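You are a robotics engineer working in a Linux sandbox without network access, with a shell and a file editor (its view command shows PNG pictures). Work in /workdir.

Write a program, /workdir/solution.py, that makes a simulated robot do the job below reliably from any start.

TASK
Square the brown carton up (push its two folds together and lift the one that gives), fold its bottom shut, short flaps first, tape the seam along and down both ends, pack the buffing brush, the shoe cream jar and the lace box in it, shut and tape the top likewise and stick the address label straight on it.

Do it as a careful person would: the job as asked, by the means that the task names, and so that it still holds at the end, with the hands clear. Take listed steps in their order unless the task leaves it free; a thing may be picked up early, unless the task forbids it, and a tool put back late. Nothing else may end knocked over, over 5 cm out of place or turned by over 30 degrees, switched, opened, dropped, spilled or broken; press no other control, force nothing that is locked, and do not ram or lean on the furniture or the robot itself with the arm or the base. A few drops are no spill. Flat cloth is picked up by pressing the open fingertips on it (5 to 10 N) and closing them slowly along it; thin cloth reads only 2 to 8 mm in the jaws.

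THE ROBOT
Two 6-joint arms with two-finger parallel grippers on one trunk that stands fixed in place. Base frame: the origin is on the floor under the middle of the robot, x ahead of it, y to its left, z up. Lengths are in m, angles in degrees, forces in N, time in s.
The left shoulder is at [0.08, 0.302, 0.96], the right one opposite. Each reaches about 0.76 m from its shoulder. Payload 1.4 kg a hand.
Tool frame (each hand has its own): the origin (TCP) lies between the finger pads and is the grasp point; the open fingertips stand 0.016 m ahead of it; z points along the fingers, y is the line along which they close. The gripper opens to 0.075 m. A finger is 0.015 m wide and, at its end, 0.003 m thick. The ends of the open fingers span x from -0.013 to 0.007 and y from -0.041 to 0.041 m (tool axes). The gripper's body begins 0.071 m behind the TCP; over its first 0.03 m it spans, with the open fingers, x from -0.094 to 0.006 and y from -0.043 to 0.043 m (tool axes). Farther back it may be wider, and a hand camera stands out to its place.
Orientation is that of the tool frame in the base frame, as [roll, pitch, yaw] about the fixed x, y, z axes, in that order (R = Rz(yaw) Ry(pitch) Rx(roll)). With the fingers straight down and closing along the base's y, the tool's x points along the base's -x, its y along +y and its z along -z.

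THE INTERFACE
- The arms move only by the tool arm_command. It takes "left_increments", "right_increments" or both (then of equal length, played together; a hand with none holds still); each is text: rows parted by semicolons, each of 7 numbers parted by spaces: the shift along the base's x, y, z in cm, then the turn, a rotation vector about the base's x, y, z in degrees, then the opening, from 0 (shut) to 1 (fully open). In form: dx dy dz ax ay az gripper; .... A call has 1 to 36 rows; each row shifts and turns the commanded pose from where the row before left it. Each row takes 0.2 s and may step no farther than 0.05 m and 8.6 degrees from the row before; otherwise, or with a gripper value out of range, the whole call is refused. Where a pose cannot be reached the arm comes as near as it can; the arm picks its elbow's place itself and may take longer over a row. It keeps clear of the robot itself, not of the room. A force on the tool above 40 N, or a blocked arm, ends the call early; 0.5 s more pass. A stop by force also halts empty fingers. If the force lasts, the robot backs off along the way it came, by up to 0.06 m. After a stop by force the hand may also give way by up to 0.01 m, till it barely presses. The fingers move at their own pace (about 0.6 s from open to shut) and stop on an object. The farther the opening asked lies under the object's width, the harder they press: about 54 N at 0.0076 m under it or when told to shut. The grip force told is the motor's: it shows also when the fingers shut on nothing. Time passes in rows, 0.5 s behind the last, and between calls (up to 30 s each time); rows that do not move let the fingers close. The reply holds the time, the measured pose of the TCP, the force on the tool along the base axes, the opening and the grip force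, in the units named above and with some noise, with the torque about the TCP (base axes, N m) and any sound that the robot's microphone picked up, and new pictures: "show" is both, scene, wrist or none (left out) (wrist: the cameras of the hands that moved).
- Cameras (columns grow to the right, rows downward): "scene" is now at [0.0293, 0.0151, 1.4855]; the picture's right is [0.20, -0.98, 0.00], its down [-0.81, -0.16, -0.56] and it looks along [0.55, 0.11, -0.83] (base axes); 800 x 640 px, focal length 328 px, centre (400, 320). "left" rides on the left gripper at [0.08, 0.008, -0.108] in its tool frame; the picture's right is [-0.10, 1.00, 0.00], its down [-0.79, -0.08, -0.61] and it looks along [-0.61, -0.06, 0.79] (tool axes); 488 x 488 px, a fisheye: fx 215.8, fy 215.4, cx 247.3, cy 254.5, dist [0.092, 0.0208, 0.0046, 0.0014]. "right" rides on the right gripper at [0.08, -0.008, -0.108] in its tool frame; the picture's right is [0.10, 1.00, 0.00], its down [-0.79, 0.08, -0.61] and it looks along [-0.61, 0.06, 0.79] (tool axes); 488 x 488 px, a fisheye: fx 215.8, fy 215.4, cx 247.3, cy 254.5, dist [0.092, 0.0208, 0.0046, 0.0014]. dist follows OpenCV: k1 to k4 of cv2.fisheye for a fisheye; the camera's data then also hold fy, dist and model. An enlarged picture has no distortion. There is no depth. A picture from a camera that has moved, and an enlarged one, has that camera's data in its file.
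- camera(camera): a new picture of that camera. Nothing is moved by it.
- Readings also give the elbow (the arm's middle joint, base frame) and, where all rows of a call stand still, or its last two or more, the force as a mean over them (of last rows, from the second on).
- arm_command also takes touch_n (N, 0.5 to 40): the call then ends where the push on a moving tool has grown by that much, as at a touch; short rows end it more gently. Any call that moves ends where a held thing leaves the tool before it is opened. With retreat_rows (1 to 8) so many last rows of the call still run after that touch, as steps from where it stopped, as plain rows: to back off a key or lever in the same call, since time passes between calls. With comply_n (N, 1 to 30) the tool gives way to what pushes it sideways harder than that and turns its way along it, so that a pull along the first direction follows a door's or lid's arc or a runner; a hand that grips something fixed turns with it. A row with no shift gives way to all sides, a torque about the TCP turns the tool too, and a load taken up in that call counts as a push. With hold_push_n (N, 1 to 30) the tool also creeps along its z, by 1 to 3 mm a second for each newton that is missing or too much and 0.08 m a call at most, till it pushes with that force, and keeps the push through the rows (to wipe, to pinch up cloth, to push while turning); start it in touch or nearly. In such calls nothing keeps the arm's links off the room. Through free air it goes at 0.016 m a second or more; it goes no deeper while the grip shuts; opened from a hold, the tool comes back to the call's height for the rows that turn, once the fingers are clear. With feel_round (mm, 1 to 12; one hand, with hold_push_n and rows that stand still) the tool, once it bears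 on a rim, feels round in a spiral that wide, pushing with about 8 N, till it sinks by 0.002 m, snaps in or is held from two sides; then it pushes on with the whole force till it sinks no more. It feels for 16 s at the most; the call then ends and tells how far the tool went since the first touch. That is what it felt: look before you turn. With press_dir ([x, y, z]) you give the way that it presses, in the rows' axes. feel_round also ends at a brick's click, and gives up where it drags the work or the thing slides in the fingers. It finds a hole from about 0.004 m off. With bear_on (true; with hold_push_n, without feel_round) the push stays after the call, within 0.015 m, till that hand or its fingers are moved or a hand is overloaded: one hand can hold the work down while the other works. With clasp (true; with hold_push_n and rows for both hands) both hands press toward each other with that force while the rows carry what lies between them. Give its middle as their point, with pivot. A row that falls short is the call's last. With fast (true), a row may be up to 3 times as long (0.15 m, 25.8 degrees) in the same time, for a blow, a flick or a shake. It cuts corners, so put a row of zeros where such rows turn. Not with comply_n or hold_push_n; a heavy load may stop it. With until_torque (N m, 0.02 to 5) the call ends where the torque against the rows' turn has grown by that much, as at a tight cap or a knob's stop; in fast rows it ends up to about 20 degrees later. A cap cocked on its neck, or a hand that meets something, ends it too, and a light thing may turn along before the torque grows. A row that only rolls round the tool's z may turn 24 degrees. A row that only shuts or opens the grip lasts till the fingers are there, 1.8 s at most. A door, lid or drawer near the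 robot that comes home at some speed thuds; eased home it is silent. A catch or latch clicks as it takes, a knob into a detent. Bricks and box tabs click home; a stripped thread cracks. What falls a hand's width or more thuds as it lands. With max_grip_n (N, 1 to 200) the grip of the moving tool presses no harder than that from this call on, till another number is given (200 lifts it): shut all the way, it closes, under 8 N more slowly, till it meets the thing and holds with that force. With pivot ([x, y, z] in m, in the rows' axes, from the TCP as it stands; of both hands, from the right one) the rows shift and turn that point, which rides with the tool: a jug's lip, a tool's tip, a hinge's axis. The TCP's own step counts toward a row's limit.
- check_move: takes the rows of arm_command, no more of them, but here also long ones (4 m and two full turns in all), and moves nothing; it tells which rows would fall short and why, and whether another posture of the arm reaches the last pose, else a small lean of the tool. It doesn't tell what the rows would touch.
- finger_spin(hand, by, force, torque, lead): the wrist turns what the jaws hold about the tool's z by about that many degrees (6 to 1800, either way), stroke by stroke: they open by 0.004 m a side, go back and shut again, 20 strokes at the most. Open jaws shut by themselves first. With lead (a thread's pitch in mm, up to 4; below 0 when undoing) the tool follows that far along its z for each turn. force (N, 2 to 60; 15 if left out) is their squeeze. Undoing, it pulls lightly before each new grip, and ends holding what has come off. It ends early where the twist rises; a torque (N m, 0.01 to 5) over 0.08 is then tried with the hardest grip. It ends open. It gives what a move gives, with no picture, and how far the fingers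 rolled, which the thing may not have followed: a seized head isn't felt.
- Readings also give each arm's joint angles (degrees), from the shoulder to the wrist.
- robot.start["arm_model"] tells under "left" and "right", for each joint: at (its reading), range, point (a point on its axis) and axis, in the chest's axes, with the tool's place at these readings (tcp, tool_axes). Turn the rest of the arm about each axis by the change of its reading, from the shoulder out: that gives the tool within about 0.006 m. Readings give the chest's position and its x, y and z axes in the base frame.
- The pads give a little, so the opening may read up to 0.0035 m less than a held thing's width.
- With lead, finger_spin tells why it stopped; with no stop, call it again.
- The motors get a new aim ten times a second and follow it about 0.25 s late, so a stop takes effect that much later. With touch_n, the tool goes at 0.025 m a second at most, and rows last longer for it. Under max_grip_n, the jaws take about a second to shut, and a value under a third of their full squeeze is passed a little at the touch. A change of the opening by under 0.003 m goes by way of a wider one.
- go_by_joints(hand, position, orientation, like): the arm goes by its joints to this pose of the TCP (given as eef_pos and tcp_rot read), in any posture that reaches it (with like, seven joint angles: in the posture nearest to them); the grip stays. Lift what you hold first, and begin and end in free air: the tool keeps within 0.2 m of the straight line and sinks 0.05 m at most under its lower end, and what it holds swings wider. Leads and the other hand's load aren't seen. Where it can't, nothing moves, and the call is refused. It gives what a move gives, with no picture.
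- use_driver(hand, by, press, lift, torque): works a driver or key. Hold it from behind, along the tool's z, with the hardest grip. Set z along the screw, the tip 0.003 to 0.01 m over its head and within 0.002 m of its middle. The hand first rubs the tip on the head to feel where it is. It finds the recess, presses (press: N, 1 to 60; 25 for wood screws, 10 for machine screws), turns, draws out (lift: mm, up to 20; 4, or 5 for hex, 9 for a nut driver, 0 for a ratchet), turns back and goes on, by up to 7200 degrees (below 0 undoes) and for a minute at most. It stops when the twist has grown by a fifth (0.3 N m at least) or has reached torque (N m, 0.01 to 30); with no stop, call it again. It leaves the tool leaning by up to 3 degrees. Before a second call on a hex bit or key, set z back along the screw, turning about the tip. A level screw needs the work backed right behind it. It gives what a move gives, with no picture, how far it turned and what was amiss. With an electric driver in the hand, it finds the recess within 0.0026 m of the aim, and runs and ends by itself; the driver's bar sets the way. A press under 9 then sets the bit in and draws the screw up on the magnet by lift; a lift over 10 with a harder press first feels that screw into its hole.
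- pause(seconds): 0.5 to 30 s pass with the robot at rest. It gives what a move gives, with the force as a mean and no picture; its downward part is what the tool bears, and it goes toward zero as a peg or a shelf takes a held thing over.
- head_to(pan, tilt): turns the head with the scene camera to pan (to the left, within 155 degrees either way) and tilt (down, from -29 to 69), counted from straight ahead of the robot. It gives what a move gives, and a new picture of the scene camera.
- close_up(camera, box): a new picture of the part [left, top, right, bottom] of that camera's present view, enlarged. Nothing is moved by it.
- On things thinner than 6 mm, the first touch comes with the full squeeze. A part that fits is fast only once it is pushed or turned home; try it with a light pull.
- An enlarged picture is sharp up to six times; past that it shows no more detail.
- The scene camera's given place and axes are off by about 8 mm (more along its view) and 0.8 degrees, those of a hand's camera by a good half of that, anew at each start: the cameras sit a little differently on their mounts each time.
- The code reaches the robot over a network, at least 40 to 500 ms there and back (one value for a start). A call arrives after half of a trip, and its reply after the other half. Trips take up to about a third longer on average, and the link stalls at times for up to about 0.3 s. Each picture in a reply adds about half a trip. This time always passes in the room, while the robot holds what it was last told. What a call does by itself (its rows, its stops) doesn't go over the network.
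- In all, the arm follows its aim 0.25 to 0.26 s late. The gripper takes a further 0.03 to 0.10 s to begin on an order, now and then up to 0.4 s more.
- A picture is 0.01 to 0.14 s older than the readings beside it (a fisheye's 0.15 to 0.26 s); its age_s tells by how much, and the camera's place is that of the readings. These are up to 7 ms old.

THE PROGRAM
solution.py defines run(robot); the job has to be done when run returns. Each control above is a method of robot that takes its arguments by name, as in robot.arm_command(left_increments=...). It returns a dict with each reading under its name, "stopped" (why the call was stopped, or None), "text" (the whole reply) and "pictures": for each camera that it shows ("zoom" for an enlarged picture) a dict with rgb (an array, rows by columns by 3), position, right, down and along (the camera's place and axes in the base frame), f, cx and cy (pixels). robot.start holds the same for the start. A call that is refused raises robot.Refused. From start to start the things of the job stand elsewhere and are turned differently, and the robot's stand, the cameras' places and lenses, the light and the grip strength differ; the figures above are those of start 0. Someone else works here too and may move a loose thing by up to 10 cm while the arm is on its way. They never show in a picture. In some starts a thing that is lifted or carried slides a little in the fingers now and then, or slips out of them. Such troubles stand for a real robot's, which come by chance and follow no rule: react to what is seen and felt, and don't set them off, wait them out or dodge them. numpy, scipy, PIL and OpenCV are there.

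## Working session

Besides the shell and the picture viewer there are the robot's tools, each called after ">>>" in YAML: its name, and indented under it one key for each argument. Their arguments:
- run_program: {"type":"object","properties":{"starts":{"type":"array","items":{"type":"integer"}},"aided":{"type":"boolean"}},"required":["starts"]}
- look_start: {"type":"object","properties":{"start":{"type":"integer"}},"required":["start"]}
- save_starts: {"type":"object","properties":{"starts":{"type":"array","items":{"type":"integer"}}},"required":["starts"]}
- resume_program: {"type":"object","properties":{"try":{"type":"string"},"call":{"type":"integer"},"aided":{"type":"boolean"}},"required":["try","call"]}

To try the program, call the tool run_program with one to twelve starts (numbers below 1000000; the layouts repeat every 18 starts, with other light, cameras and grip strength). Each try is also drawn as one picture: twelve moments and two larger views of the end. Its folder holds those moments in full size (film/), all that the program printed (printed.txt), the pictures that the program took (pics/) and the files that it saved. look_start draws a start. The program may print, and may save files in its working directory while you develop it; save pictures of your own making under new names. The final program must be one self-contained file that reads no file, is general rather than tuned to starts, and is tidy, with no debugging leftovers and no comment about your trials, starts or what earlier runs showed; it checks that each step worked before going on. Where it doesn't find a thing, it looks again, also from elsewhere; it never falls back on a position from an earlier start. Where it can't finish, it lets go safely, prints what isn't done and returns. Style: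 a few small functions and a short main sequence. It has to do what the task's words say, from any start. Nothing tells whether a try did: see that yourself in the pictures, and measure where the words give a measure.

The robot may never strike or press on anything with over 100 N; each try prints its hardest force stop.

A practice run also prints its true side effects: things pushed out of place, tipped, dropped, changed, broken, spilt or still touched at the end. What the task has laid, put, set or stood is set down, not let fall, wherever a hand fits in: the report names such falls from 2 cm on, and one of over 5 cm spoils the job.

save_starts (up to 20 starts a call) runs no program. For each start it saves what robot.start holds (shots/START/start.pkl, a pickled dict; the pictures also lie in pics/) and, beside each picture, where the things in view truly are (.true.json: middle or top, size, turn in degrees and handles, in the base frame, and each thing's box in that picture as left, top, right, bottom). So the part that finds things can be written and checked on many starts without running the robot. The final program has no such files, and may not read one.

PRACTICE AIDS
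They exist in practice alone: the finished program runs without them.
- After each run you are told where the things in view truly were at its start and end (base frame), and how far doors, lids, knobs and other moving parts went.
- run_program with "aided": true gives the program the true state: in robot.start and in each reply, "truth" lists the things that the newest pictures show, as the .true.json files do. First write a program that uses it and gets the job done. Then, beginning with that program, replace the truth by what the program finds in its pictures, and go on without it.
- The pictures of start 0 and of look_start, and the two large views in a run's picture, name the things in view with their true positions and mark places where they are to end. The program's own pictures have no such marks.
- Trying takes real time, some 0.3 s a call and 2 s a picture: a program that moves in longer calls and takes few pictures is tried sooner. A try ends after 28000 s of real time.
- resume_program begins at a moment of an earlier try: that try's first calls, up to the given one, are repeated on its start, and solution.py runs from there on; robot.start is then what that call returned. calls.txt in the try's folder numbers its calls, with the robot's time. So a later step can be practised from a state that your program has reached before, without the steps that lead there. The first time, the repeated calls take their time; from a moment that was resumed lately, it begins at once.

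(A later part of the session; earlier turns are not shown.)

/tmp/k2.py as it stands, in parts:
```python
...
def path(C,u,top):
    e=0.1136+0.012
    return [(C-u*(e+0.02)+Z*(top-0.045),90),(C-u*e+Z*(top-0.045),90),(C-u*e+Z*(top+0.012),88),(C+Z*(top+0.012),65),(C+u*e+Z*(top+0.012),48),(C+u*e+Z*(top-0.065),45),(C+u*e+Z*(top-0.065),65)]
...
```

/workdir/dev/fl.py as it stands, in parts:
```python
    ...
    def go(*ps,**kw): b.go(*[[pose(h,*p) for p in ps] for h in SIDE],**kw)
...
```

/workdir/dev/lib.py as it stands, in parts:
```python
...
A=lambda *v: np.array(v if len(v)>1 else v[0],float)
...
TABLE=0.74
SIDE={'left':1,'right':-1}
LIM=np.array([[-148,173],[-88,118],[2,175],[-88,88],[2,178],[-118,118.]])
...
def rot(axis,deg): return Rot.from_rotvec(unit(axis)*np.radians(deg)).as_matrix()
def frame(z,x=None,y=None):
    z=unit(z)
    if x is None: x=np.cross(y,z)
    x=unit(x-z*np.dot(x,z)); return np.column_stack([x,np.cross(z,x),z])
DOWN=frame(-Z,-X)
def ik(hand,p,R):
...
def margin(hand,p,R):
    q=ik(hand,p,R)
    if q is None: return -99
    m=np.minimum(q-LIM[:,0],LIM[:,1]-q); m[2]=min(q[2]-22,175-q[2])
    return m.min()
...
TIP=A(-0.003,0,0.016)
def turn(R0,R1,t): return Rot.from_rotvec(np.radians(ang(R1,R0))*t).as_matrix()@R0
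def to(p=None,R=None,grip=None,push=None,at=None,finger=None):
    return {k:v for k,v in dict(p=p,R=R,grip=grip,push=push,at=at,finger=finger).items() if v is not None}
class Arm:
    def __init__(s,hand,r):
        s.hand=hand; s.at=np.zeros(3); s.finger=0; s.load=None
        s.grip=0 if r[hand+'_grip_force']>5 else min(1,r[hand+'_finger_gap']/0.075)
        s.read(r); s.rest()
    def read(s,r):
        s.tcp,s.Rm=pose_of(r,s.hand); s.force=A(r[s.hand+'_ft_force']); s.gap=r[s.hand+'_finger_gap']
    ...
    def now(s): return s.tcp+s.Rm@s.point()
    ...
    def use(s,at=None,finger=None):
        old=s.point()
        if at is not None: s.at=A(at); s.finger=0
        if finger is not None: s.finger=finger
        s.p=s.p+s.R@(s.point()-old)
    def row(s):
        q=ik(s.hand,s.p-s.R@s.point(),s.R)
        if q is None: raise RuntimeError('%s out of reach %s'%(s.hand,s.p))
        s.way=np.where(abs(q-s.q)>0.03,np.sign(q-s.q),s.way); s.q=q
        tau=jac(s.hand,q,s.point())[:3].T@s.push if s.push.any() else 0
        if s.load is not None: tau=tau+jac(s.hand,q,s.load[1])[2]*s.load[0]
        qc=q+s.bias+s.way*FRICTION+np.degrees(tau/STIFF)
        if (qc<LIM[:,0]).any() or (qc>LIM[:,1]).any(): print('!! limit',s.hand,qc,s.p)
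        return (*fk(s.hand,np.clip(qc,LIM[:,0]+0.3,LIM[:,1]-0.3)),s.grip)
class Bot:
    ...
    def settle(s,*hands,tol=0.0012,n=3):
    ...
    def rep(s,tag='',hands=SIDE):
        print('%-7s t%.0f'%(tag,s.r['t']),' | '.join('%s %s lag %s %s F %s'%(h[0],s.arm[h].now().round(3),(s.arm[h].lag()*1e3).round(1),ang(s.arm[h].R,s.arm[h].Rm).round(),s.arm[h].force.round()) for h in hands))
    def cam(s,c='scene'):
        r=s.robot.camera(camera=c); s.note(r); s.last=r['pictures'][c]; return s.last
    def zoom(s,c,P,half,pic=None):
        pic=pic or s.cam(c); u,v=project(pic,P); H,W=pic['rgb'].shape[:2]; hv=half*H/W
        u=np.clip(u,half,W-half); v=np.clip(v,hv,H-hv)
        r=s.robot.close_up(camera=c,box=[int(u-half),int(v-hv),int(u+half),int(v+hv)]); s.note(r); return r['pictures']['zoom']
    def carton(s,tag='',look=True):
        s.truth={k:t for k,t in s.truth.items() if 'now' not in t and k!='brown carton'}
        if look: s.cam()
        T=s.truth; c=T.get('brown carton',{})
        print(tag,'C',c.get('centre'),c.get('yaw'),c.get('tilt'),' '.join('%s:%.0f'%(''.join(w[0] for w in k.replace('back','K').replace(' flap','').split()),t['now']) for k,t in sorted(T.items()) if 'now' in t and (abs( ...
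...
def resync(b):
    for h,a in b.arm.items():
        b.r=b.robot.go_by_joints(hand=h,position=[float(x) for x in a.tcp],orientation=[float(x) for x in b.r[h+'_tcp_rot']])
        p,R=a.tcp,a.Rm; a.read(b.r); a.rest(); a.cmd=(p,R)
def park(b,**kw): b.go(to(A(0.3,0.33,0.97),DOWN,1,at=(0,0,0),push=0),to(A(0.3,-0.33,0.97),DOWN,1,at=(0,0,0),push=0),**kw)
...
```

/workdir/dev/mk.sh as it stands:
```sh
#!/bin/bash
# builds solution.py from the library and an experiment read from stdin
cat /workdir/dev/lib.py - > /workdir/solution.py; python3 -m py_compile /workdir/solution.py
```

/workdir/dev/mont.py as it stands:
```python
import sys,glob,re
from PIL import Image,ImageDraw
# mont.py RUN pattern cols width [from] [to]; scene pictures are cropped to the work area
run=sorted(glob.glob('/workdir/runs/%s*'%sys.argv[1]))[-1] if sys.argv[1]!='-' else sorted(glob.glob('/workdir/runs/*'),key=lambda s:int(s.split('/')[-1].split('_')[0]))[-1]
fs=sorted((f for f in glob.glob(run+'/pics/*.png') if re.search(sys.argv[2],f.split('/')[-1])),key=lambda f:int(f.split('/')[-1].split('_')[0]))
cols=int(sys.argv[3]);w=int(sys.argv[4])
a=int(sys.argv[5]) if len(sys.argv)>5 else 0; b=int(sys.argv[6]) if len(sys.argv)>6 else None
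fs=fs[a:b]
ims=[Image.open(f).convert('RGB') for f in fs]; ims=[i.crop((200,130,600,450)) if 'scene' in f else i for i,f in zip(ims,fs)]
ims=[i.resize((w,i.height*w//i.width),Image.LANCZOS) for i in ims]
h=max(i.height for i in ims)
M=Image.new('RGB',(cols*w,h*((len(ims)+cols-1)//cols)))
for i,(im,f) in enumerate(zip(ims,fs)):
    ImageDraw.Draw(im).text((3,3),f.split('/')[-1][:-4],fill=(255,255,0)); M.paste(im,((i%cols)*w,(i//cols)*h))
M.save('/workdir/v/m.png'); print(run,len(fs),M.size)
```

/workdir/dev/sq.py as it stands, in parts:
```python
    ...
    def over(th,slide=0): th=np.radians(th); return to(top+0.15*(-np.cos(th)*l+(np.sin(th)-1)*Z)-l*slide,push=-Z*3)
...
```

View /workdir/v/a.png

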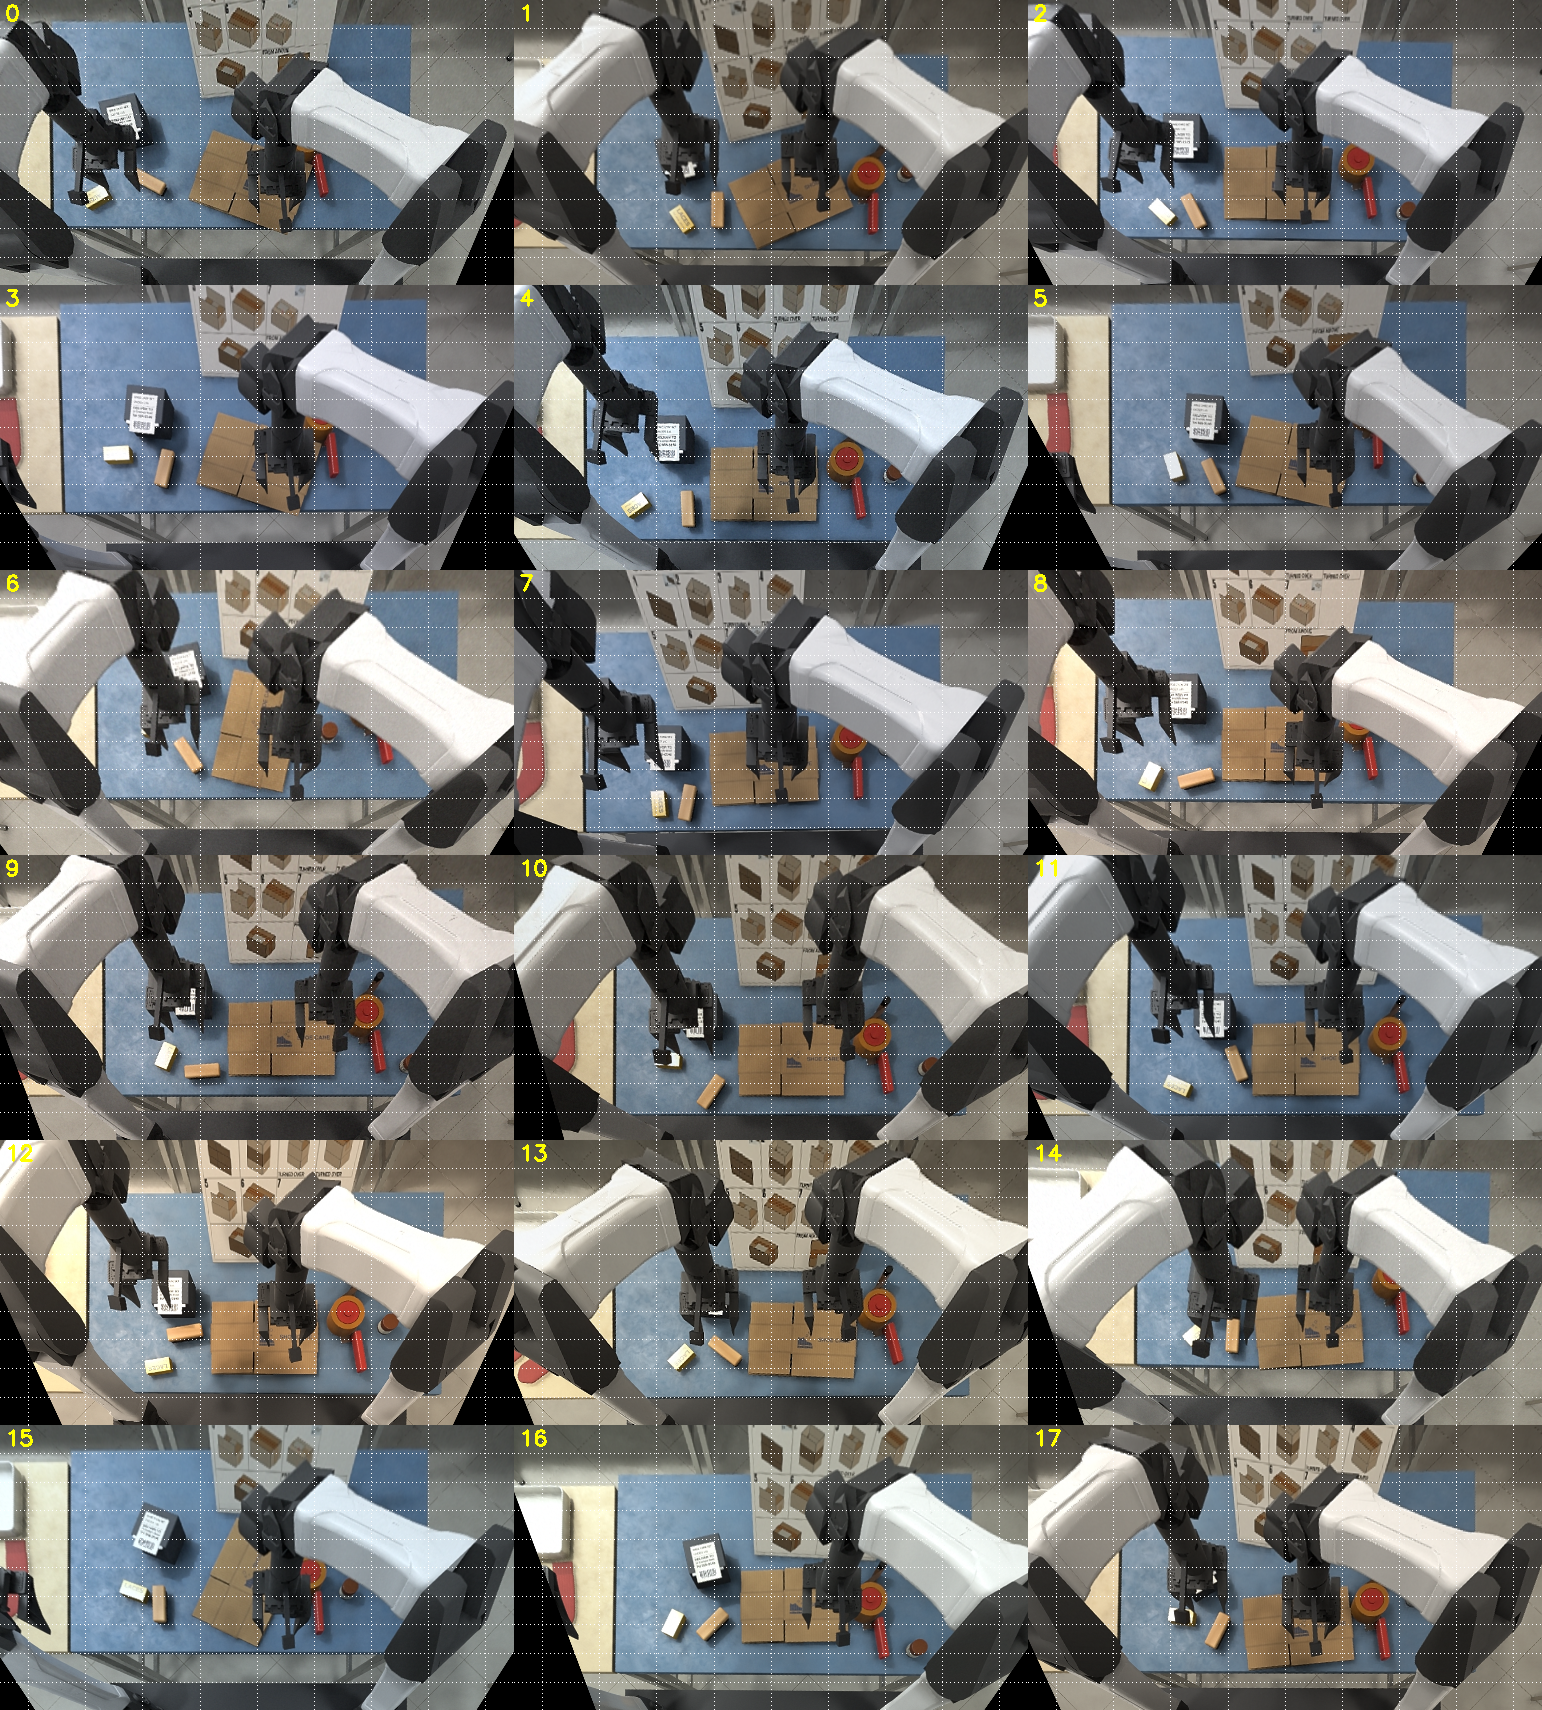

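```bash
cd /workdir; cat > dev/gun.py <<'E'
ROLLER=A(0.1415,-0.0505,0.003); GRIP=A(-0.047,-0.018,-0.002); GUN_COM=A(0.02,0,0)
def gun_pose(b):
    t=b.truth['red tape gun']; print('gun',t['centre'],t['yaw'],t['tilt']); return A(t['centre']),rot(Z,t['yaw'])
def grip_frame(flip,tilt):
    g=np.radians(tilt); return frame(A(np.sin(g),0,-np.cos(g)),X*flip)
def gun_R(u,h):
    h=np.radians(h); gx=-(np.cos(h)*u+np.sin(h)*Z); gz=np.cross(Z,u); return np.column_stack([gx,np.cross(gz,gx),gz])
def take_gun(b,flip,tilt,weight=3):
    b.cam(); c,G=gun_pose(b); K=grip_frame(flip,tilt); p=c+G@GRIP; R=b.R
    print('margin',margin('right',p,G@K),margin('right',p+Z*0.07,G@K))
    b.go(right=[to(p+Z*0.07,G@K,0.8,at=(0,0,0)),to(p+Z*0.04)],w=70); b.settle('right',n=1); b.go(right=to(p),v=0.06); b.settle('right',n=1); b.rep('at',['right'])
    b.go(right=to(grip=0)); print('gap',R.gap,b.r['right_grip_force'],b.robot.pause(seconds=0.6)['right_ft_force'])
    R.load=(weight,K.T@(GUN_COM-GRIP)); return p,G,K
def lay_gun(b,p,G,K):
    b.go(right=[to(p+Z*0.04,G@K,at=(0,0,0)),to(p+Z*0.015)],v=0.1); b.settle('right',n=1); b.rep('over',['right']); b.cam(); gun_pose(b)
    b.R.load=None; b.go(right=to(p),v=0.04); b.rep('laid',['right']); b.go(right=to(grip=0.8)); b.go(right=to(p+Z*0.08),v=0.1)
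E
(cat dev/gun.py; cat <<'E'
def run(robot):
    b=Bot(robot); resync(b); b.go(right=to(A(0.3,-0.5,0.97)))
    p,G,K=take_gun(b,-1,15); b.go(right=to(p+Z*0.05),v=0.05); b.rep('lifted',['right']); r=robot.pause(seconds=1); print(r['right_ft_force'],r['right_wrist_torque']); b.cam(); gun_pose(b); b.cam('right')
    lay_gun(b,A(0.49,-0.42,p[2]),rot(Z,-103),K)
    b.go(right=to(R=rot(Z,-15)@DOWN),w=90)
    p,G,K=take_gun(b,1,10); b.go(right=to(p+Z*0.08),v=0.05); b.rep('lifted',['right']); b.cam(); gun_pose(b)
    u=rot(Z,112)@X; at=K.T@(ROLLER-GRIP)
    b.go(right=[to(A(0.42,-0.40,0.95),rot(Z,-150)@K),to(A(0.44,-0.33,1.1),gun_R(u,90)@K)]); b.R.use(at); b.rep('up',['right']); b.cam(); print(b.truth['red tape gun']); b.zoom('scene',b.R.now(),90,b.last); b.cam('right')
    r=robot.pause(seconds=1); print(r['right_ft_force'],r['right_wrist_torque'])
    b.go(right=to(R=gun_R(u,45)@K)); b.rep('45',['right']); b.cam(); print(b.truth['red tape gun']); b.zoom('scene',b.R.now(),90,b.last); b.cam('right')
    r=robot.pause(seconds=1); print(r['right_ft_force'],r['right_wrist_torque'])
E
) | dev/mk.sh
```

```text
(no output)
```

>>> resume_program:
  try: "026_start14"
  call: 39
  aided: true

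```text
start 14: the program ran to its end; ended at 123 s after 40 calls; force stops 0; side effects: care gun is still touched; picture: runs/030_start14/film.png
truly, at the start (base frame, m): buffing brush middle [0.392, 0.166, 0.757], turned -3.0 degrees; brown carton inside top [0.372, -0.023, 0.818], turned -85.0 degrees; shoe cream jar middle [0.402, -0.534, 0.76], turned -166.0 degrees; lace box middle [0.396, 0.291, 0.752], turned 132.0 degrees; address label middle [0.518, 0.237, 0.815], turned -98.0 degrees; brown carton back bottom flap middle [0.341, -0.176, 0.751], turned to 0.0 degrees (shut 90.0, open 0.0); brown carton front bottom flap middle [0.328, -0.027, 0.742], turned to 0.0 degrees (shut 90.0, open 0.0); brown carton left bottom flap middle [0.329, 0.009, 0.748], turned to 0.0 degrees (shut 90.0, open 0.0); brown carton back wall middle [0.429, -0.169, 0.751], turned to 178.0 degrees (shut 90.0, open 0.0); brown carton left wall middle [0.413, 0.016, 0.748], turned to 2.0 degrees (shut 90.0, open 0.0); brown carton back top flap middle [0.518, -0.161, 0.751], turned to 0.0 degrees (shut 90.0, open 0.0); brown carton front top flap middle [0.505, -0.012, 0.742], turned to 0.0 degrees (shut 90.0, open 0.0); brown carton left top flap middle [0.498, 0.023, 0.748], turned to 0.0 degrees (shut 90.0, open 0.0); label feeder middle [0.543, 0.233, 0.777], turned -98.0 degrees; red tape gun middle [0.556, -0.381, 0.769], turned 8.0 degrees; leaflet middle [0.736, -0.05, 0.873], turned -89.0 degrees
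truly, at the end (base frame, m): brown carton middle [0.403, -0.041, 0.742], turned -86.0 degrees; buffing brush middle [0.359, 0.426, 0.757], turned -6.0 degrees; shoe cream jar middle [0.385, -0.527, 0.76], turned -163.0 degrees; lace box middle [0.396, 0.291, 0.752], turned 132.0 degrees; address label middle [0.516, 0.245, 0.815], turned -102.0 degrees; red tape gun middle [0.391, -0.242, 1.033], turned -68.0 degrees; brown carton back wall middle [0.403, -0.049, 0.895], turned to 93.0 degrees (shut 90.0, open 0.0); brown carton back bottom flap middle [0.315, -0.054, 0.895], turned to 0.0 degrees (shut 90.0, open 0.0); brown carton right wall middle [0.41, -0.156, 0.819], turned to 87.0 degrees (shut 90.0, open 0.0); brown carton right bottom flap middle [0.326, -0.162, 0.818], turned to -0.0 degrees (shut 90.0, open 0.0); brown carton back top flap middle [0.492, -0.043, 0.895], turned to 0.0 degrees (shut 90.0, open 0.0); brown carton right top flap middle [0.495, -0.151, 0.818], turned to -0.0 degrees (shut 90.0, open 0.0); brown carton left bottom flap middle [0.311, 0.061, 0.819], turned to -0.1 degrees (shut 90.0, open 0.0); brown carton left wall middle [0.396, 0.067, 0.819], turned to 87.0 degrees (shut 90.0, open 0.0); label feeder middle [0.542, 0.239, 0.777], turned -102.0 degrees; brown carton left top flap middle [0.48, 0.072, 0.819], turned to 0.9 degrees (shut 90.0, open 0.0)
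truly, parts that move: brown carton back bottom flap turns from 90 (shut) to 0 (open) degrees: 0 at the start, 0 to 0 on the way, 0 at the end; brown carton front bottom flap turns from 90 (shut) to 0 (open) degrees: 0 at the start, 0 to 0.2 on the way, 0.2 at the end; brown carton left bottom flap turns from 90 (shut) to 0 (open) degrees: 0 at the start, -0.1 to 0 on the way, -0.1 at the end; brown carton back wall turns from 90 (shut) to 0 (open) degrees: 178 at the start, 93 to 178 on the way, 93 at the end; brown carton left wall turns from 90 (shut) to 0 (open) degrees: 2 at the start, 2 to 87 on the way, 87 at the end; brown carton back top flap turns from 90 (shut) to 0 (open) degrees: 0 at the start, 0 to 0 on the way, 0 at the end; brown carton front top flap turns from 90 (shut) to 0 (open) degrees: 0 at the start, 0 to 0 on the way, 0 at the end; brown carton left top flap turns from 90 (shut) to 0 (open) degrees: 0 at the start, 0 to 0.9 on the way, 0.9 at the end
gun [0.556, -0.381, 0.769] 8.0 0
margin 53.735672494498786 41.75106922082367
at      t73 r [ 0.509 -0.403  0.765] lag [ 3.1 -2.   2.4] [-0. -1. -0.] F [-1.  0. -1.]
gap 0.0219 51.8 [0.0, 0.3, 0.9]
lifted  t78 r [ 0.505 -0.402  0.804] lag [ 7.  -3.  12.5] [-0. -2. -0.] F [ 3. -1. -7.]
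[-0.3, 0.6, -5.4] [-0.13, 0.29, 0.0]
gun [0.552, -0.383, 0.807] 7.0 2
over    t86 r [ 0.488 -0.419  0.777] lag [ 1.9 -0.6  4.7] [-0. -1.  0.] F [-3.  0. -5.]
gun [0.492, -0.477, 0.779] -105.0 4
laid    t88 r [ 0.486 -0.422  0.765] lag [3.5 1.8 1.9] [ 1. -1. -0.] F [-1.  1.  4.]
gun [0.491, -0.479, 0.769] -105.0 0
margin 35.52707636551888 28.1074358260732
at      t103 r [ 0.48  -0.43   0.761] lag [6.2 0.6 5.8] [-0. -1. -0.] F [-3.  0.  0.]
gap 0.0219 52.2 [-1.8, 0.2, 0.4]
lifted  t109 r [ 0.481 -0.429  0.833] lag [ 4.4 -0.1 13.9] [-0. -2. -0.] F [-4.  1. -6.]
gun [0.483, -0.477, 0.839] -107.0 0
!! limit right [ -8.8594  38.1348  61.1998  89.3134  97.6305 -38.0294] [ 0.42 -0.4   0.95]
up      t114 r [ 0.415 -0.3    0.901] lag [ 8.2 -1.9 10.1] [-1. -3.  0.] F [ 3.  1. -3.]
{'name': 'red tape gun', 'centre': [0.429, -0.348, 1.051], 'size': [0.307, 0.125, 0.058], 'yaw': 144.0, 'tilt': 88, 'foot_top_z': [0.894, 1.208], 'handles': [[0.426, -0.335, 1.146]]}
[3.2, -0.3, -1.9] [0.08, 0.06, -0.05]
45      t120 r [ 0.419 -0.302  0.897] lag [ 4.4  0.4 15. ] [ 1. -2.  0.] F [ 3. -1. -1.]
{'name': 'red tape gun', 'centre': [0.391, -0.242, 1.034], 'size': [0.307, 0.125, 0.058], 'yaw': -68.0, 'tilt': 90, 'foot_top_z': [0.879, 1.189], 'handles': [[0.362, -0.171, 1.091]]}
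[-0.8, -2.0, -2.4] [0.27, 0.15, 0.05]
```

```bash
cd /workdir; python3 dev/mont.py - 'right|zoom' 3 480 1
```

```text
/workdir/runs/030_start14 4 (1440, 960)
```

View /workdir/v/m.png

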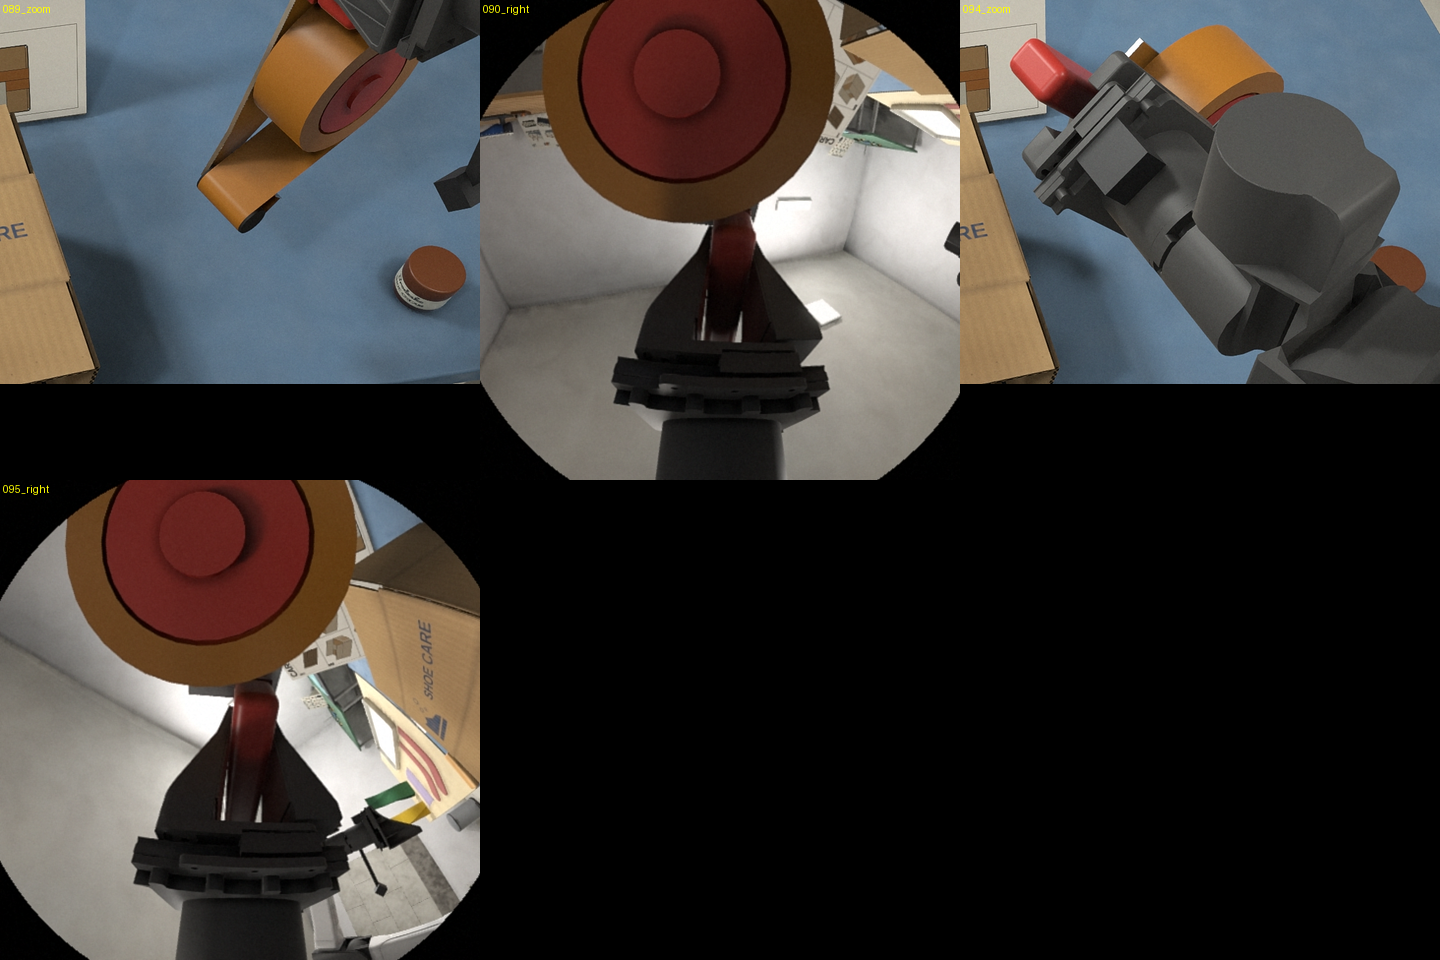

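```bash
cd /workdir; grep -n "" runs/030_start14/calls.txt | sed -n 52,62p; cat > dev/tp.py <<'E'
HALF_L,HALF_W,REACH,SHUT=0.1136,0.0785,0.127,0.055
def box_R(yaw,k): return rot(Z,yaw)@rot(Y,90*k)
def rest_height(R,shut): return TABLE+abs(R[2,2])*HALF_W+max(R[2,0]*(SHUT if shut else REACH),-R[2,0]*REACH)
def tip(b,xy0,yaw0,k,xy1,yaw1,shut=False,turn=1,force=10,spot=(0,0,0.02)):
    def pose(h,t,style,lift=0,out=0,push=0):
        s=SIDE[h]; yaw=yaw0+(yaw1-yaw0)*t; R=box_R(yaw,k+turn*t); phi,iota=style
        C=A(*(A(xy0)+(A(xy1)-A(xy0))*t),rest_height(R,shut)+lift)
        T=box_R(yaw,phi/90+turn*t)@frame(rot(Z,-s*iota)@X,y=-s*Z)
        return to(C+R@(A(spot)+Y*s*(HALF_L+out)),T,0.85,push=-s*R[:,1]*push,at=TIP)
    marks=[(0,0,0.03),(0,0,0),(0.5,0.015,0),(1,0.015,0),(1,0,0.03)]
    def score(h,style): return min(margin(h,w['p']-w['R']@TIP,w['R']) for w in (pose(h,m[0],style,*m[1:]) for m in marks))
    style={h:max(((p,i) for p in range(15,95,5) for i in(35,45,55,65)),key=lambda s:score(h,s)) for h in SIDE}
    print(style,[round(score(h,style[h])) for h in SIDE])
    def go(*steps,**kw): b.go(*[[pose(h,t,style[h],*rest) for t,*rest in steps] for h in SIDE],**kw)
    go((0,0.07,0.05),(0,0,0.025),w=60); b.settle('left','right',n=1); b.rep('beside')
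    go((0,0,0),v=0.04); go((0,0,0,force)); b.rep('clasp')
    go(*[(t,0.018,0,force) for t in np.linspace(0,1,10)],v=0.1,w=30); b.carton('turned'); b.rep()
    go((1,-0.003,0,force),v=0.04); b.carton('down'); b.rep()
    go((1,0,0),(1,0,0.03),v=0.06)
    b.go(*[to(a.p+Z*0.04+(SIDE[h]*Y-X)*0.05,turn_toward(a.R)) for h,a in b.arm.items()]); b.carton('free')
def turn_toward(R): return turn(R,frame(A(0.5,0,-1),-X),0.5)
E
(cat dev/tp.py; cat <<'E'
def run(robot):
    b=Bot(robot); resync(b); b.go(right=to(A(0.35,-0.35,0.95),DOWN))
    tip(b,(0.403,-0.045),4,0,(0.445,-0.08),22)
    park(b); b.carton('stands')
E
) | dev/mk.sh
```

```text
52:52 80.2 s camera
53:53 80.7 s camera
54:54 85.2 s arm_command
55:55 86.2 s arm_command
56:56 86.6 s camera
57:57 88.0 s arm_command
58:58 89.2 s arm_command
59:59 90.9 s arm_command
60:60 94.8 s arm_command
61:61 95.1 s camera
62:62 99.2 s arm_command
```

>>> resume_program:
  try: "030_start14"
  call: 61
  aided: true

```text
start 14: the program crashed; ended at 109 s after 7 calls; force stops 0; side effects: care carton right is still touched; care carton left is still touched; picture: runs/031_start14/film.png
truly, at the start (base frame, m): buffing brush middle [0.392, 0.166, 0.757], turned -3.0 degrees; brown carton inside top [0.372, -0.023, 0.818], turned -85.0 degrees; shoe cream jar middle [0.402, -0.534, 0.76], turned -166.0 degrees; lace box middle [0.396, 0.291, 0.752], turned 132.0 degrees; address label middle [0.518, 0.237, 0.815], turned -98.0 degrees; brown carton back bottom flap middle [0.341, -0.176, 0.751], turned to 0.0 degrees (shut 90.0, open 0.0); brown carton front bottom flap middle [0.328, -0.027, 0.742], turned to 0.0 degrees (shut 90.0, open 0.0); brown carton left bottom flap middle [0.329, 0.009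, 0.748], turned to 0.0 degrees (shut 90.0, open 0.0); brown carton back wall middle [0.429, -0.169, 0.751], turned to 178.0 degrees (shut 90.0, open 0.0); brown carton left wall middle [0.413, 0.016, 0.748], turned to 2.0 degrees (shut 90.0, open 0.0); brown carton back top flap middle [0.518, -0.161, 0.751], turned to 0.0 degrees (shut 90.0, open 0.0); brown carton front top flap middle [0.505, -0.012, 0.742], turned to 0.0 degrees (shut 90.0, open 0.0); brown carton left top flap middle [0.498, 0.023, 0.748], turned to 0.0 degrees (shut 90.0, open 0.0); label feeder middle [0.543, 0.233, 0.777], turned -98.0 degrees; red tape gun middle [0.556, -0.381, 0.769], turned 8.0 degrees; leaflet middle [0.736, -0.05, 0.873], turned -89.0 degrees
truly, at the end (base frame, m): brown carton middle [0.401, -0.042, 0.742], turned -90.0 degrees; buffing brush middle [0.359, 0.426, 0.757], turned -6.0 degrees; brown carton inside top [0.357, -0.042, 0.818], turned -90.0 degrees; shoe cream jar middle [0.401, -0.534, 0.76], turned -166.0 degrees; lace box middle [0.396, 0.291, 0.752], turned 132.0 degrees; address label middle [0.516, 0.245, 0.815], turned -102.0 degrees; brown carton left wall middle [0.401, 0.066, 0.819], turned to 87.2 degrees (shut 90.0, open 0.0); brown carton right wall middle [0.402, -0.157, 0.819], turned to 87.2 degrees (shut 90.0, open 0.0); brown carton right bottom flap middle [0.317, -0.158, 0.818], turned to -0.0 degrees (shut 90.0, open 0.0); brown carton left bottom flap middle [0.316, 0.066, 0.819], turned to -0.1 degrees (shut 90.0, open 0.0); brown carton left top flap middle [0.486, 0.066, 0.819], turned to 0.9 degrees (shut 90.0, open 0.0); brown carton right top flap middle [0.487, -0.157, 0.818], turned to -0.0 degrees (shut 90.0, open 0.0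); brown carton back wall middle [0.401, -0.049, 0.895], turned to 92.8 degrees (shut 90.0, open 0.0); brown carton back bottom flap middle [0.313, -0.049, 0.895], turned to 0.0 degrees (shut 90.0, open 0.0); brown carton front bottom flap middle [0.312, -0.042, 0.742], turned to 0.2 degrees (shut 90.0, open 0.0); brown carton back top flap middle [0.49, -0.049, 0.895], turned to 0.0 degrees (shut 90.0, open 0.0)
truly, parts that move: brown carton back bottom flap turns from 90 (shut) to 0 (open) degrees: 0 at the start, 0 to 0 on the way, 0 at the end; brown carton front bottom flap turns from 90 (shut) to 0 (open) degrees: 0 at the start, 0 to 0.2 on the way, 0.2 at the end; brown carton left bottom flap turns from 90 (shut) to 0 (open) degrees: 0 at the start, -0.1 to 0 on the way, -0.1 at the end; brown carton back wall turns from 90 (shut) to 0 (open) degrees: 178 at the start, 92.8 to 178 on the way, 92.8 at the end; brown carton left wall turns from 90 (shut) to 0 (open) degrees: 2 at the start, 2 to 87.2 on the way, 87.2 at the end; brown carton back top flap turns from 90 (shut) to 0 (open) degrees: 0 at the start, 0 to 0 on the way, 0 at the end; brown carton front top flap turns from 90 (shut) to 0 (open) degrees: 0 at the start, 0 to 0 on the way, 0 at the end; brown carton left top flap turns from 90 (shut) to 0 (open) degrees: 0 at the start, 0 to 0.9 on the way, 0.9 at the end
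.7191] [ 0.4109 -0.1583  0.8565]
!! limit left [ 20.6863  13.2305 123.1479  13.1059  56.1979 119.0777] [0.4013 0.0626 0.8855]
!! limit left [ 20.2703  14.6601 118.138   20.2894  54.5459 120.6693] [0.4033 0.0607 0.894 ]
!! limit left [ 19.7902  16.6179 113.4164  26.655   52.6774 122.1351] [0.4052 0.0588 0.9004]
!! limit left [ 19.3139  18.8118 108.6313  32.9177  50.748  123.4708] [0.4071 0.0569 0.9068]
!! limit left [ 18.7972  21.3396 104.2534  38.4559  48.6307 124.6629] [0.4089 0.0551 0.9109]
!! limit left [ 18.2975  23.9946  99.8563  43.9749  46.4718 125.7196] [0.4106 0.0532 0.9151]
!! limit left [ 17.779   26.8668  95.9455  48.8326  44.1469 126.6107] [0.4122 0.0514 0.9168]
!! limit left [ 17.2882  29.8061  92.0432  53.7301  41.7929 127.3539] [0.4137 0.0495 0.9186]
!! limit left [ 16.7984  32.9022  88.6618  58.0314  39.2889 127.8974] [0.415  0.0476 0.9179]
!! limit left [ 16.3451  36.0405  85.2953  62.4321  36.7635 128.2647] [0.4163 0.0456 0.9172]
!! limit left [ 15.9117  39.3251  82.4228  66.3383  34.0994 128.374 ] [0.4174 0.0436 0.9141]
!! limit left [ 15.5228  42.6611  79.536   70.4346  31.4184 127.5889] [0.4184 0.0416 0.911 ]
!! limit left [ 15.1722  46.1866  77.0316  74.2188  28.6081 127.0993] [0.4192 0.0395 0.9056]
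!! limit left [ 14.874   49.8147  74.4258  78.3613  25.7863 126.2569] [0.42   0.0374 0.9002]
Traceback (most recent call last):
  File "solution.py", line 199, in run
    tip(b,(0.403,-0.045),4,0,(0.445,-0.08),22)
    ~~~^^^^^^^^^^^^^^^^^^^^^^^^^^^^^^^^^^^^^^^
  File "solution.py", line 192, in tip
    go(*[(t,0.018,0,force) for t in np.linspace(0,1,10)],v=0.1,w=30); b.carton('turned'); b.rep()
    ~~^^^^^^^^^^^^^^^^^^^^^^^^^^^^^^^^^^^^^^^^^^^^^^^^^^^^^^^^^^^^^^
  File "solution.py", line 189, in go
    def go(*steps,**kw): b.go(*[[pose(h,t,style[h],*rest) for t,*rest in steps] for h in SIDE],**kw)
                         ~~~~^^^^^^^^^^^^^^^^^^^^^^^^^^^^^^^^^^^^^^^^^^^^^^^^^^^^^^^^^^^^^^^^^^^^^^^
  File "solution.py", line 108, in go
    rows[h].append(a.row())
                   ~~~~~^^
  File "solution.py", line 78, in row
    if q is None: raise RuntimeError('%s out of reach %s'%(s.hand,s.p))
                  ^^^^^^^^^^^^^^^^^^^^^^^^^^^^^^^^^^^^^^^^^^^^^^^^^^^^^
RuntimeError: right out of reach [ 0.4977 -0.1761  0.9002]
```

```bash
cd /workdir; cat > /tmp/k3.py <<'E'
import sys; sys.path.insert(0,'dev')
from lib import *
exec(open('dev/tp.py').read())
import itertools
def marg(h,p,R,push):
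    q=ik(h,p-R@TIP,R)
    if q is None: return -99
    m=np.minimum(q-LIM[:,0],LIM[:,1]-q); m[2]=min(q[2]-22,175-q[2])
    return m.min()
def best(xy0,yaw0,k,xy1,yaw1,shut,turn,spot,hands=SIDE):
    def pose(h,t,style,lift=0,out=0):
        s=SIDE[h]; yaw=yaw0+(yaw1-yaw0)*t; R=box_R(yaw,k+turn*t); phi,iota=style
        C=A(*(A(xy0)+(A(xy1)-A(xy0))*t),rest_height(R,shut)+lift)
        T=box_R(yaw,phi/90+turn*t)@frame(rot(Z,-s*iota)@X,y=-s*Z)
        return C+R@(A(spot)+Y*s*(HALF_L+out)),T,0
    marks=[(0,0,0.03),(0,0,0),(0.4,0.018,0),(0.7,0.018,0),(1,0.018,0),(1,0,0.03)]
    return [max((round(min(marg(h,*pose(h,m[0],(p,i),*m[1:])) for m in marks)),p,i) for p in range(10,60 if turn else 100,10) for i in(35,50,65,75)) for h in hands]
if __name__=='__main__':
  for k,shut,spots in((0,False,[(0,0,0),(0,0,0.02),(0.015,0,0),(0.015,0,-0.02)]),(1,True,[(0.01,0,0),(0.01,0,-0.025),(0.01,0,0.025)]),(2,True,[(0.01,0,0),(0.01,0,-0.025),(0.01,0,0.025)])):
    for spot in spots:
        print(k,spot,' | '.join('%s>%s %s'%(x0,x1,best((x0,-0.05),0,k,(x1,-0.05),0,shut,1,spot)) for x0,x1 in((0.42,0.42),(0.47,0.42),(0.47,0.39))))
E
time python3 /tmp/k3.py
```

```text
0 (0, 0, 0) 0.42>0.42 [(11, 30, 50), (11, 20, 65)] | 0.47>0.42 [(12, 30, 50), (13, 20, 50)] | 0.47>0.39 [(11, 40, 50), (15, 20, 50)]
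0 (0, 0, 0.02) 0.42>0.42 [(12, 30, 50), (9, 20, 50)] | 0.47>0.42 [(12, 30, 50), (12, 10, 65)] | 0.47>0.39 [(12, 30, 50), (15, 20, 50)]
0 (0.015, 0, 0) 0.42>0.42 [(11, 30, 50), (12, 20, 65)] | 0.47>0.42 [(12, 30, 50), (16, 20, 50)] | 0.47>0.39 [(12, 40, 50), (18, 20, 50)]
0 (0.015, 0, -0.02) 0.42>0.42 [(11, 40, 50), (12, 20, 65)] | 0.47>0.42 [(12, 40, 50), (15, 20, 50)] | 0.47>0.39 [(11, 40, 50), (15, 20, 50)]
1 (0.01, 0, 0) 0.42>0.42 [(11, 40, 50), (13, 20, 50)] | 0.47>0.42 [(12, 40, 50), (22, 20, 50)] | 0.47>0.39 [(11, 40, 50), (22, 20, 50)]
1 (0.01, 0, -0.025) 0.42>0.42 [(10, 40, 50), (10, 20, 65)] | 0.47>0.42 [(11, 40, 50), (18, 20, 50)] | 0.47>0.39 [(10, 40, 50), (18, 20, 50)]
1 (0.01, 0, 0.025) 0.42>0.42 [(12, 40, 50), (18, 20, 50)] | 0.47>0.42 [(12, 40, 50), (26, 20, 50)] | 0.47>0.39 [(11, 50, 50), (26, 20, 50)]
2 (0.01, 0, 0) 0.42>0.42 [(11, 40, 50), (11, 30, 50)] | 0.47>0.42 [(12, 40, 50), (13, 20, 50)] | 0.47>0.39 [(11, 40, 50), (16, 30, 50)]
2 (0.01, 0, -0.025) 0.42>0.42 [(12, 30, 50), (11, 20, 65)] | 0.47>0.42 [(12, 30, 50), (18, 20, 50)] | 0.47>0.39 [(12, 40, 50), (18, 20, 50)]
2 (0.01, 0, 0.025) 0.42>0.42 [(10, 40, 50), (15, 30, 50)] | 0.47>0.42 [(11, 40, 50), (15, 30, 50)] | 0.47>0.39 [(11, 50, 50), (20, 30, 50)]
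real	0m1.882s
user	0m1.921s
sys	0m0.060s
```

```bash
cd /workdir; python3 - <<'E'
s=open('dev/tp.py').read()
s=s.replace("marks=[(0,0,0.03),(0,0,0),(0.5,0.015,0),(1,0.015,0),(1,0,0.03)]","marks=[(0,0,0.03),(0,0,0),(0.4,0.018,0),(0.7,0.018,0),(1,0.018,0),(1,0,0.03)]")
s=s.replace("for p in range(15,95,5) for i in(35,45,55,65))","for p in range(15,60 if turn else 95,5) for i in(35,45,55,65))")
s=s.replace("spot=(0,0,0.02)","spot=(0.01,0,0)")
open('dev/tp.py','w').write(s)
s=open('dev/lib.py').read()
s=s.replace("if (qc<LIM[:,0]).any() or (qc>LIM[:,1]).any(): print('!! limit',s.hand,qc,s.p)","""over=np.maximum(LIM[:,0]-qc,qc-LIM[:,1])
        if over.max()>0 and not s.over: print('!! limit',s.hand,qc.round(),s.p)
        s.over=over.max()>0""").replace("s.finger=0; s.load=None","s.finger=0; s.load=None; s.over=False")
open('dev/lib.py','w').write(s)
E
(cat dev/tp.py; cat <<'E'
def run(robot):
    b=Bot(robot); resync(b); b.go(right=to(A(0.35,-0.35,0.95),DOWN))
    tip(b,(0.403,-0.045),4,0,(0.41,-0.04),0)
    tip(b,(0.41,-0.04),0,1,(0.445,-0.04),30,turn=0)
    park(b); b.carton('stands')
E
) | dev/mk.sh
```

```text
(no output)
```

>>> resume_program:
  try: "030_start14"
  call: 61
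  aided: true

```text
start 14: the program ran to its end; ended at 144 s after 26 calls; force stops 0; side effects: none; picture: runs/032_start14/film.png
truly, at the start (base frame, m): buffing brush middle [0.392, 0.166, 0.757], turned -3.0 degrees; brown carton inside top [0.372, -0.023, 0.818], turned -85.0 degrees; shoe cream jar middle [0.402, -0.534, 0.76], turned -166.0 degrees; lace box middle [0.396, 0.291, 0.752], turned 132.0 degrees; address label middle [0.518, 0.237, 0.815], turned -98.0 degrees; brown carton back bottom flap middle [0.341, -0.176, 0.751], turned to 0.0 degrees (shut 90.0, open 0.0); brown carton front bottom flap middle [0.328, -0.027, 0.742], turned to 0.0 degrees (shut 90.0, open 0.0); brown carton left bottom flap middle [0.329, 0.009, 0.748], turned to 0.0 degrees (shut 90.0, open 0.0); brown carton back wall middle [0.429, -0.169, 0.751], turned to 178.0 degrees (shut 90.0, open 0.0); brown carton left wall middle [0.413, 0.016, 0.748], turned to 2.0 degrees (shut 90.0, open 0.0); brown carton back top flap middle [0.518, -0.161, 0.751], turned to 0.0 degrees (shut 90.0, open 0.0); brown carton front top flap middle [0.505, -0.012, 0.742], turned to 0.0 degrees (shut 90.0, open 0.0); brown carton left top flap middle [0.498, 0.023, 0.748], turned to 0.0 degrees (shut 90.0, open 0.0); label feeder middle [0.543, 0.233, 0.777], turned -98.0 degrees; red tape gun middle [0.556, -0.381, 0.769], turned 8.0 degrees; leaflet middle [0.736, -0.05, 0.873], turned -89.0 degrees
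truly, at the end (base frame, m): brown carton middle [0.419, 0.035, 0.866], turned -103.0 degrees; buffing brush middle [0.359, 0.426, 0.757], turned -6.0 degrees; brown carton inside top [0.494, 0.019, 0.911], turned -103.0 degrees; shoe cream jar middle [0.401, -0.534, 0.76], turned -166.0 degrees; lace box middle [0.396, 0.291, 0.752], turned 132.0 degrees; address label middle [0.516, 0.245, 0.815], turned -102.0 degrees; brown carton right bottom flap middle [0.469, -0.091, 0.951], turned to -0.0 degrees (shut 90.0, open 0.0); brown carton left bottom flap middle [0.518, 0.128, 0.951], turned to -0.1 degrees (shut 90.0, open 0.0); brown carton right wall middle [0.47, -0.091, 0.866], turned to 89.8 degrees (shut 90.0, open 0.0); brown carton left wall middle [0.518, 0.128, 0.866], turned to 89.8 degrees (shut 90.0, open 0.0); brown carton front bottom flap middle [0.419, 0.035, 0.955], turned to 0.2 degrees (shut 90.0, open 0.0); label feeder middle [0.542, 0.239, 0.777], turned -102.0 degrees; red tape gun middle [0.491, -0.479, 0.769], turned -105.0 degrees; brown carton right top flap middle [0.469, -0.091, 0.782], turned to -0.0 degrees (shut 90.0, open 0.0); brown carton left top flap middle [0.518, 0.127, 0.782], turned to 0.9 degrees (shut 90.0, open 0.0); brown carton front top flap middle [0.42, 0.035, 0.778], turned to 1.1 degrees (shut 90.0, open 0.0)
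truly, parts that move: brown carton back bottom flap turns from 90 (shut) to 0 (open) degrees: 0 at the start, 0 to 0 on the way, -0 at the end; brown carton front bottom flap turns from 90 (shut) to 0 (open) degrees: 0 at the start, 0 to 0.2 on the way, 0.2 at the end; brown carton left bottom flap turns from 90 (shut) to 0 (open) degrees: 0 at the start, -0.1 to 0 on the way, -0.1 at the end; brown carton back wall turns from 90 (shut) to 0 (open) degrees: 178 at the start, 86.5 to 178 on the way, 90.2 at the end; brown carton left wall turns from 90 (shut) to 0 (open) degrees: 2 at the start, 2 to 93.5 on the way, 89.8 at the end; brown carton back top flap turns from 90 (shut) to 0 (open) degrees: 0 at the start, 0 to 0.6 on the way, 0.6 at the end; brown carton front top flap turns from 90 (shut) to 0 (open) degrees: 0 at the start, 0 to 1.4 on the way, 1.1 at the end; brown carton left top flap turns from 90 (shut) to 0 (open) degrees: 0 at the start, 0 to 0.9 on the way, 0.9 at the end
{'left': (35, 55), 'right': (20, 55)} [10, 16]
beside  t104 l [0.403 0.095 0.819] lag [ 0.3 -0.8 -0.7] [-0.  0.  0.] F [-1.  1.  3.] | r [ 0.422 -0.183  0.819] lag [ 1.   0.2 -0.3] [ 0.  0. -0.] F [-3. -1.  3.]
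clasp   t107 l [0.416 0.073 0.819] lag [-10.6  -4.1  -0.8] [ 0.  0. -2.] F [-1. 11.  1.] | r [ 0.418 -0.159  0.819] lag [ 3.2  1.8 -0.3] [-1. -0. -0.] F [  0. -11.  -0.]
turned C [0.335, -0.041, 0.87] -95.0 87 Kw:87 lw:93 rw:93
        t112 l [0.413 0.077 0.872] lag [-2.8 -3.7  3.2] [-1.  1. -0.] F [-6. 10.  1.] | r [ 0.41  -0.155  0.878] lag [ 0.1  1.  -3. ] [-0.  1.  0.] F [ -6. -10.   1.]
down C [0.336, -0.038, 0.866] -96.0 90 Kw:86 lw:94 rw:94
        t114 l [0.415 0.078 0.866] lag [ -5.3  -4.6 -12.1] [ 2. -0. -2.] F [-1. 12.  5.] | r [ 0.409 -0.153  0.866] lag [  1.5  -0.3 -12. ] [-1. -1.  1.] F [ -2. -14.   5.]
free C [0.336, -0.038, 0.866] -95.0 90 Kw:87 ft:1 lw:93 rw:93
{'left': (20, 35), 'right': (50, 45)} [-1, 30]
!! limit left [ 15.  37. 158. -88.  69.  95.] [0.41   0.0986 0.857 ]
beside  t126 l [0.409 0.098 0.854] lag [0.5 0.8 3.1] [ 0. -0.  0.] F [-2. -2.  1.] | r [ 0.41  -0.178  0.857] lag [-0.4 -0.7  0. ] [ 0. -0. -0.] F [ 0. -1.  2.]
clasp   t129 l [0.415 0.079 0.854] lag [-5.  -5.1  2.9] [ 1. -1. -2.] F [ 0. 12. -1.] | r [ 0.41  -0.156  0.857] lag [-0.1  2.2  0.1] [-0. -0.  1.] F [  3. -12.  -1.]
!! limit left [ 34.  29. 162. -89.  92. 105.] [0.3994 0.0705 0.875 ]
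turned C [0.418, 0.034, 0.866] -103.0 90 Kw:90 ft:1 lw:90 rw:90
        t132 l [0.386 0.022 0.9  ] lag [  1.9  36.8 -25.3] [6. 3. 7.] F [ 0.  0. -3.] | r [ 0.476 -0.111  0.882] lag [ 25.8 -27.5  -7.5] [-3. -6. -3.] F [-8.  1.  1.]
down C [0.418, 0.035, 0.866] -103.0 90 Kw:90 ft:1 lw:90 rw:90
        t134 l [0.387 0.019 0.88 ] lag [  1.7  39.1 -26. ] [6. 3. 7.] F [-0.  1.  3.] | r [ 0.474 -0.11   0.859] lag [ 27.7 -28.6  -5.2] [-3. -6. -3.] F [-3.  0.  0.]
!! limit left [ 47.  36. 166. -90. 128. 115.] [0.3732 0.0844 0.857 ]
free C [0.419, 0.035, 0.866] -103.0 90 Kw:90 ft:1 lw:90 rw:90
stands C [0.419, 0.035, 0.866] -103.0 90 ft:1 lw:90 rw:90
```

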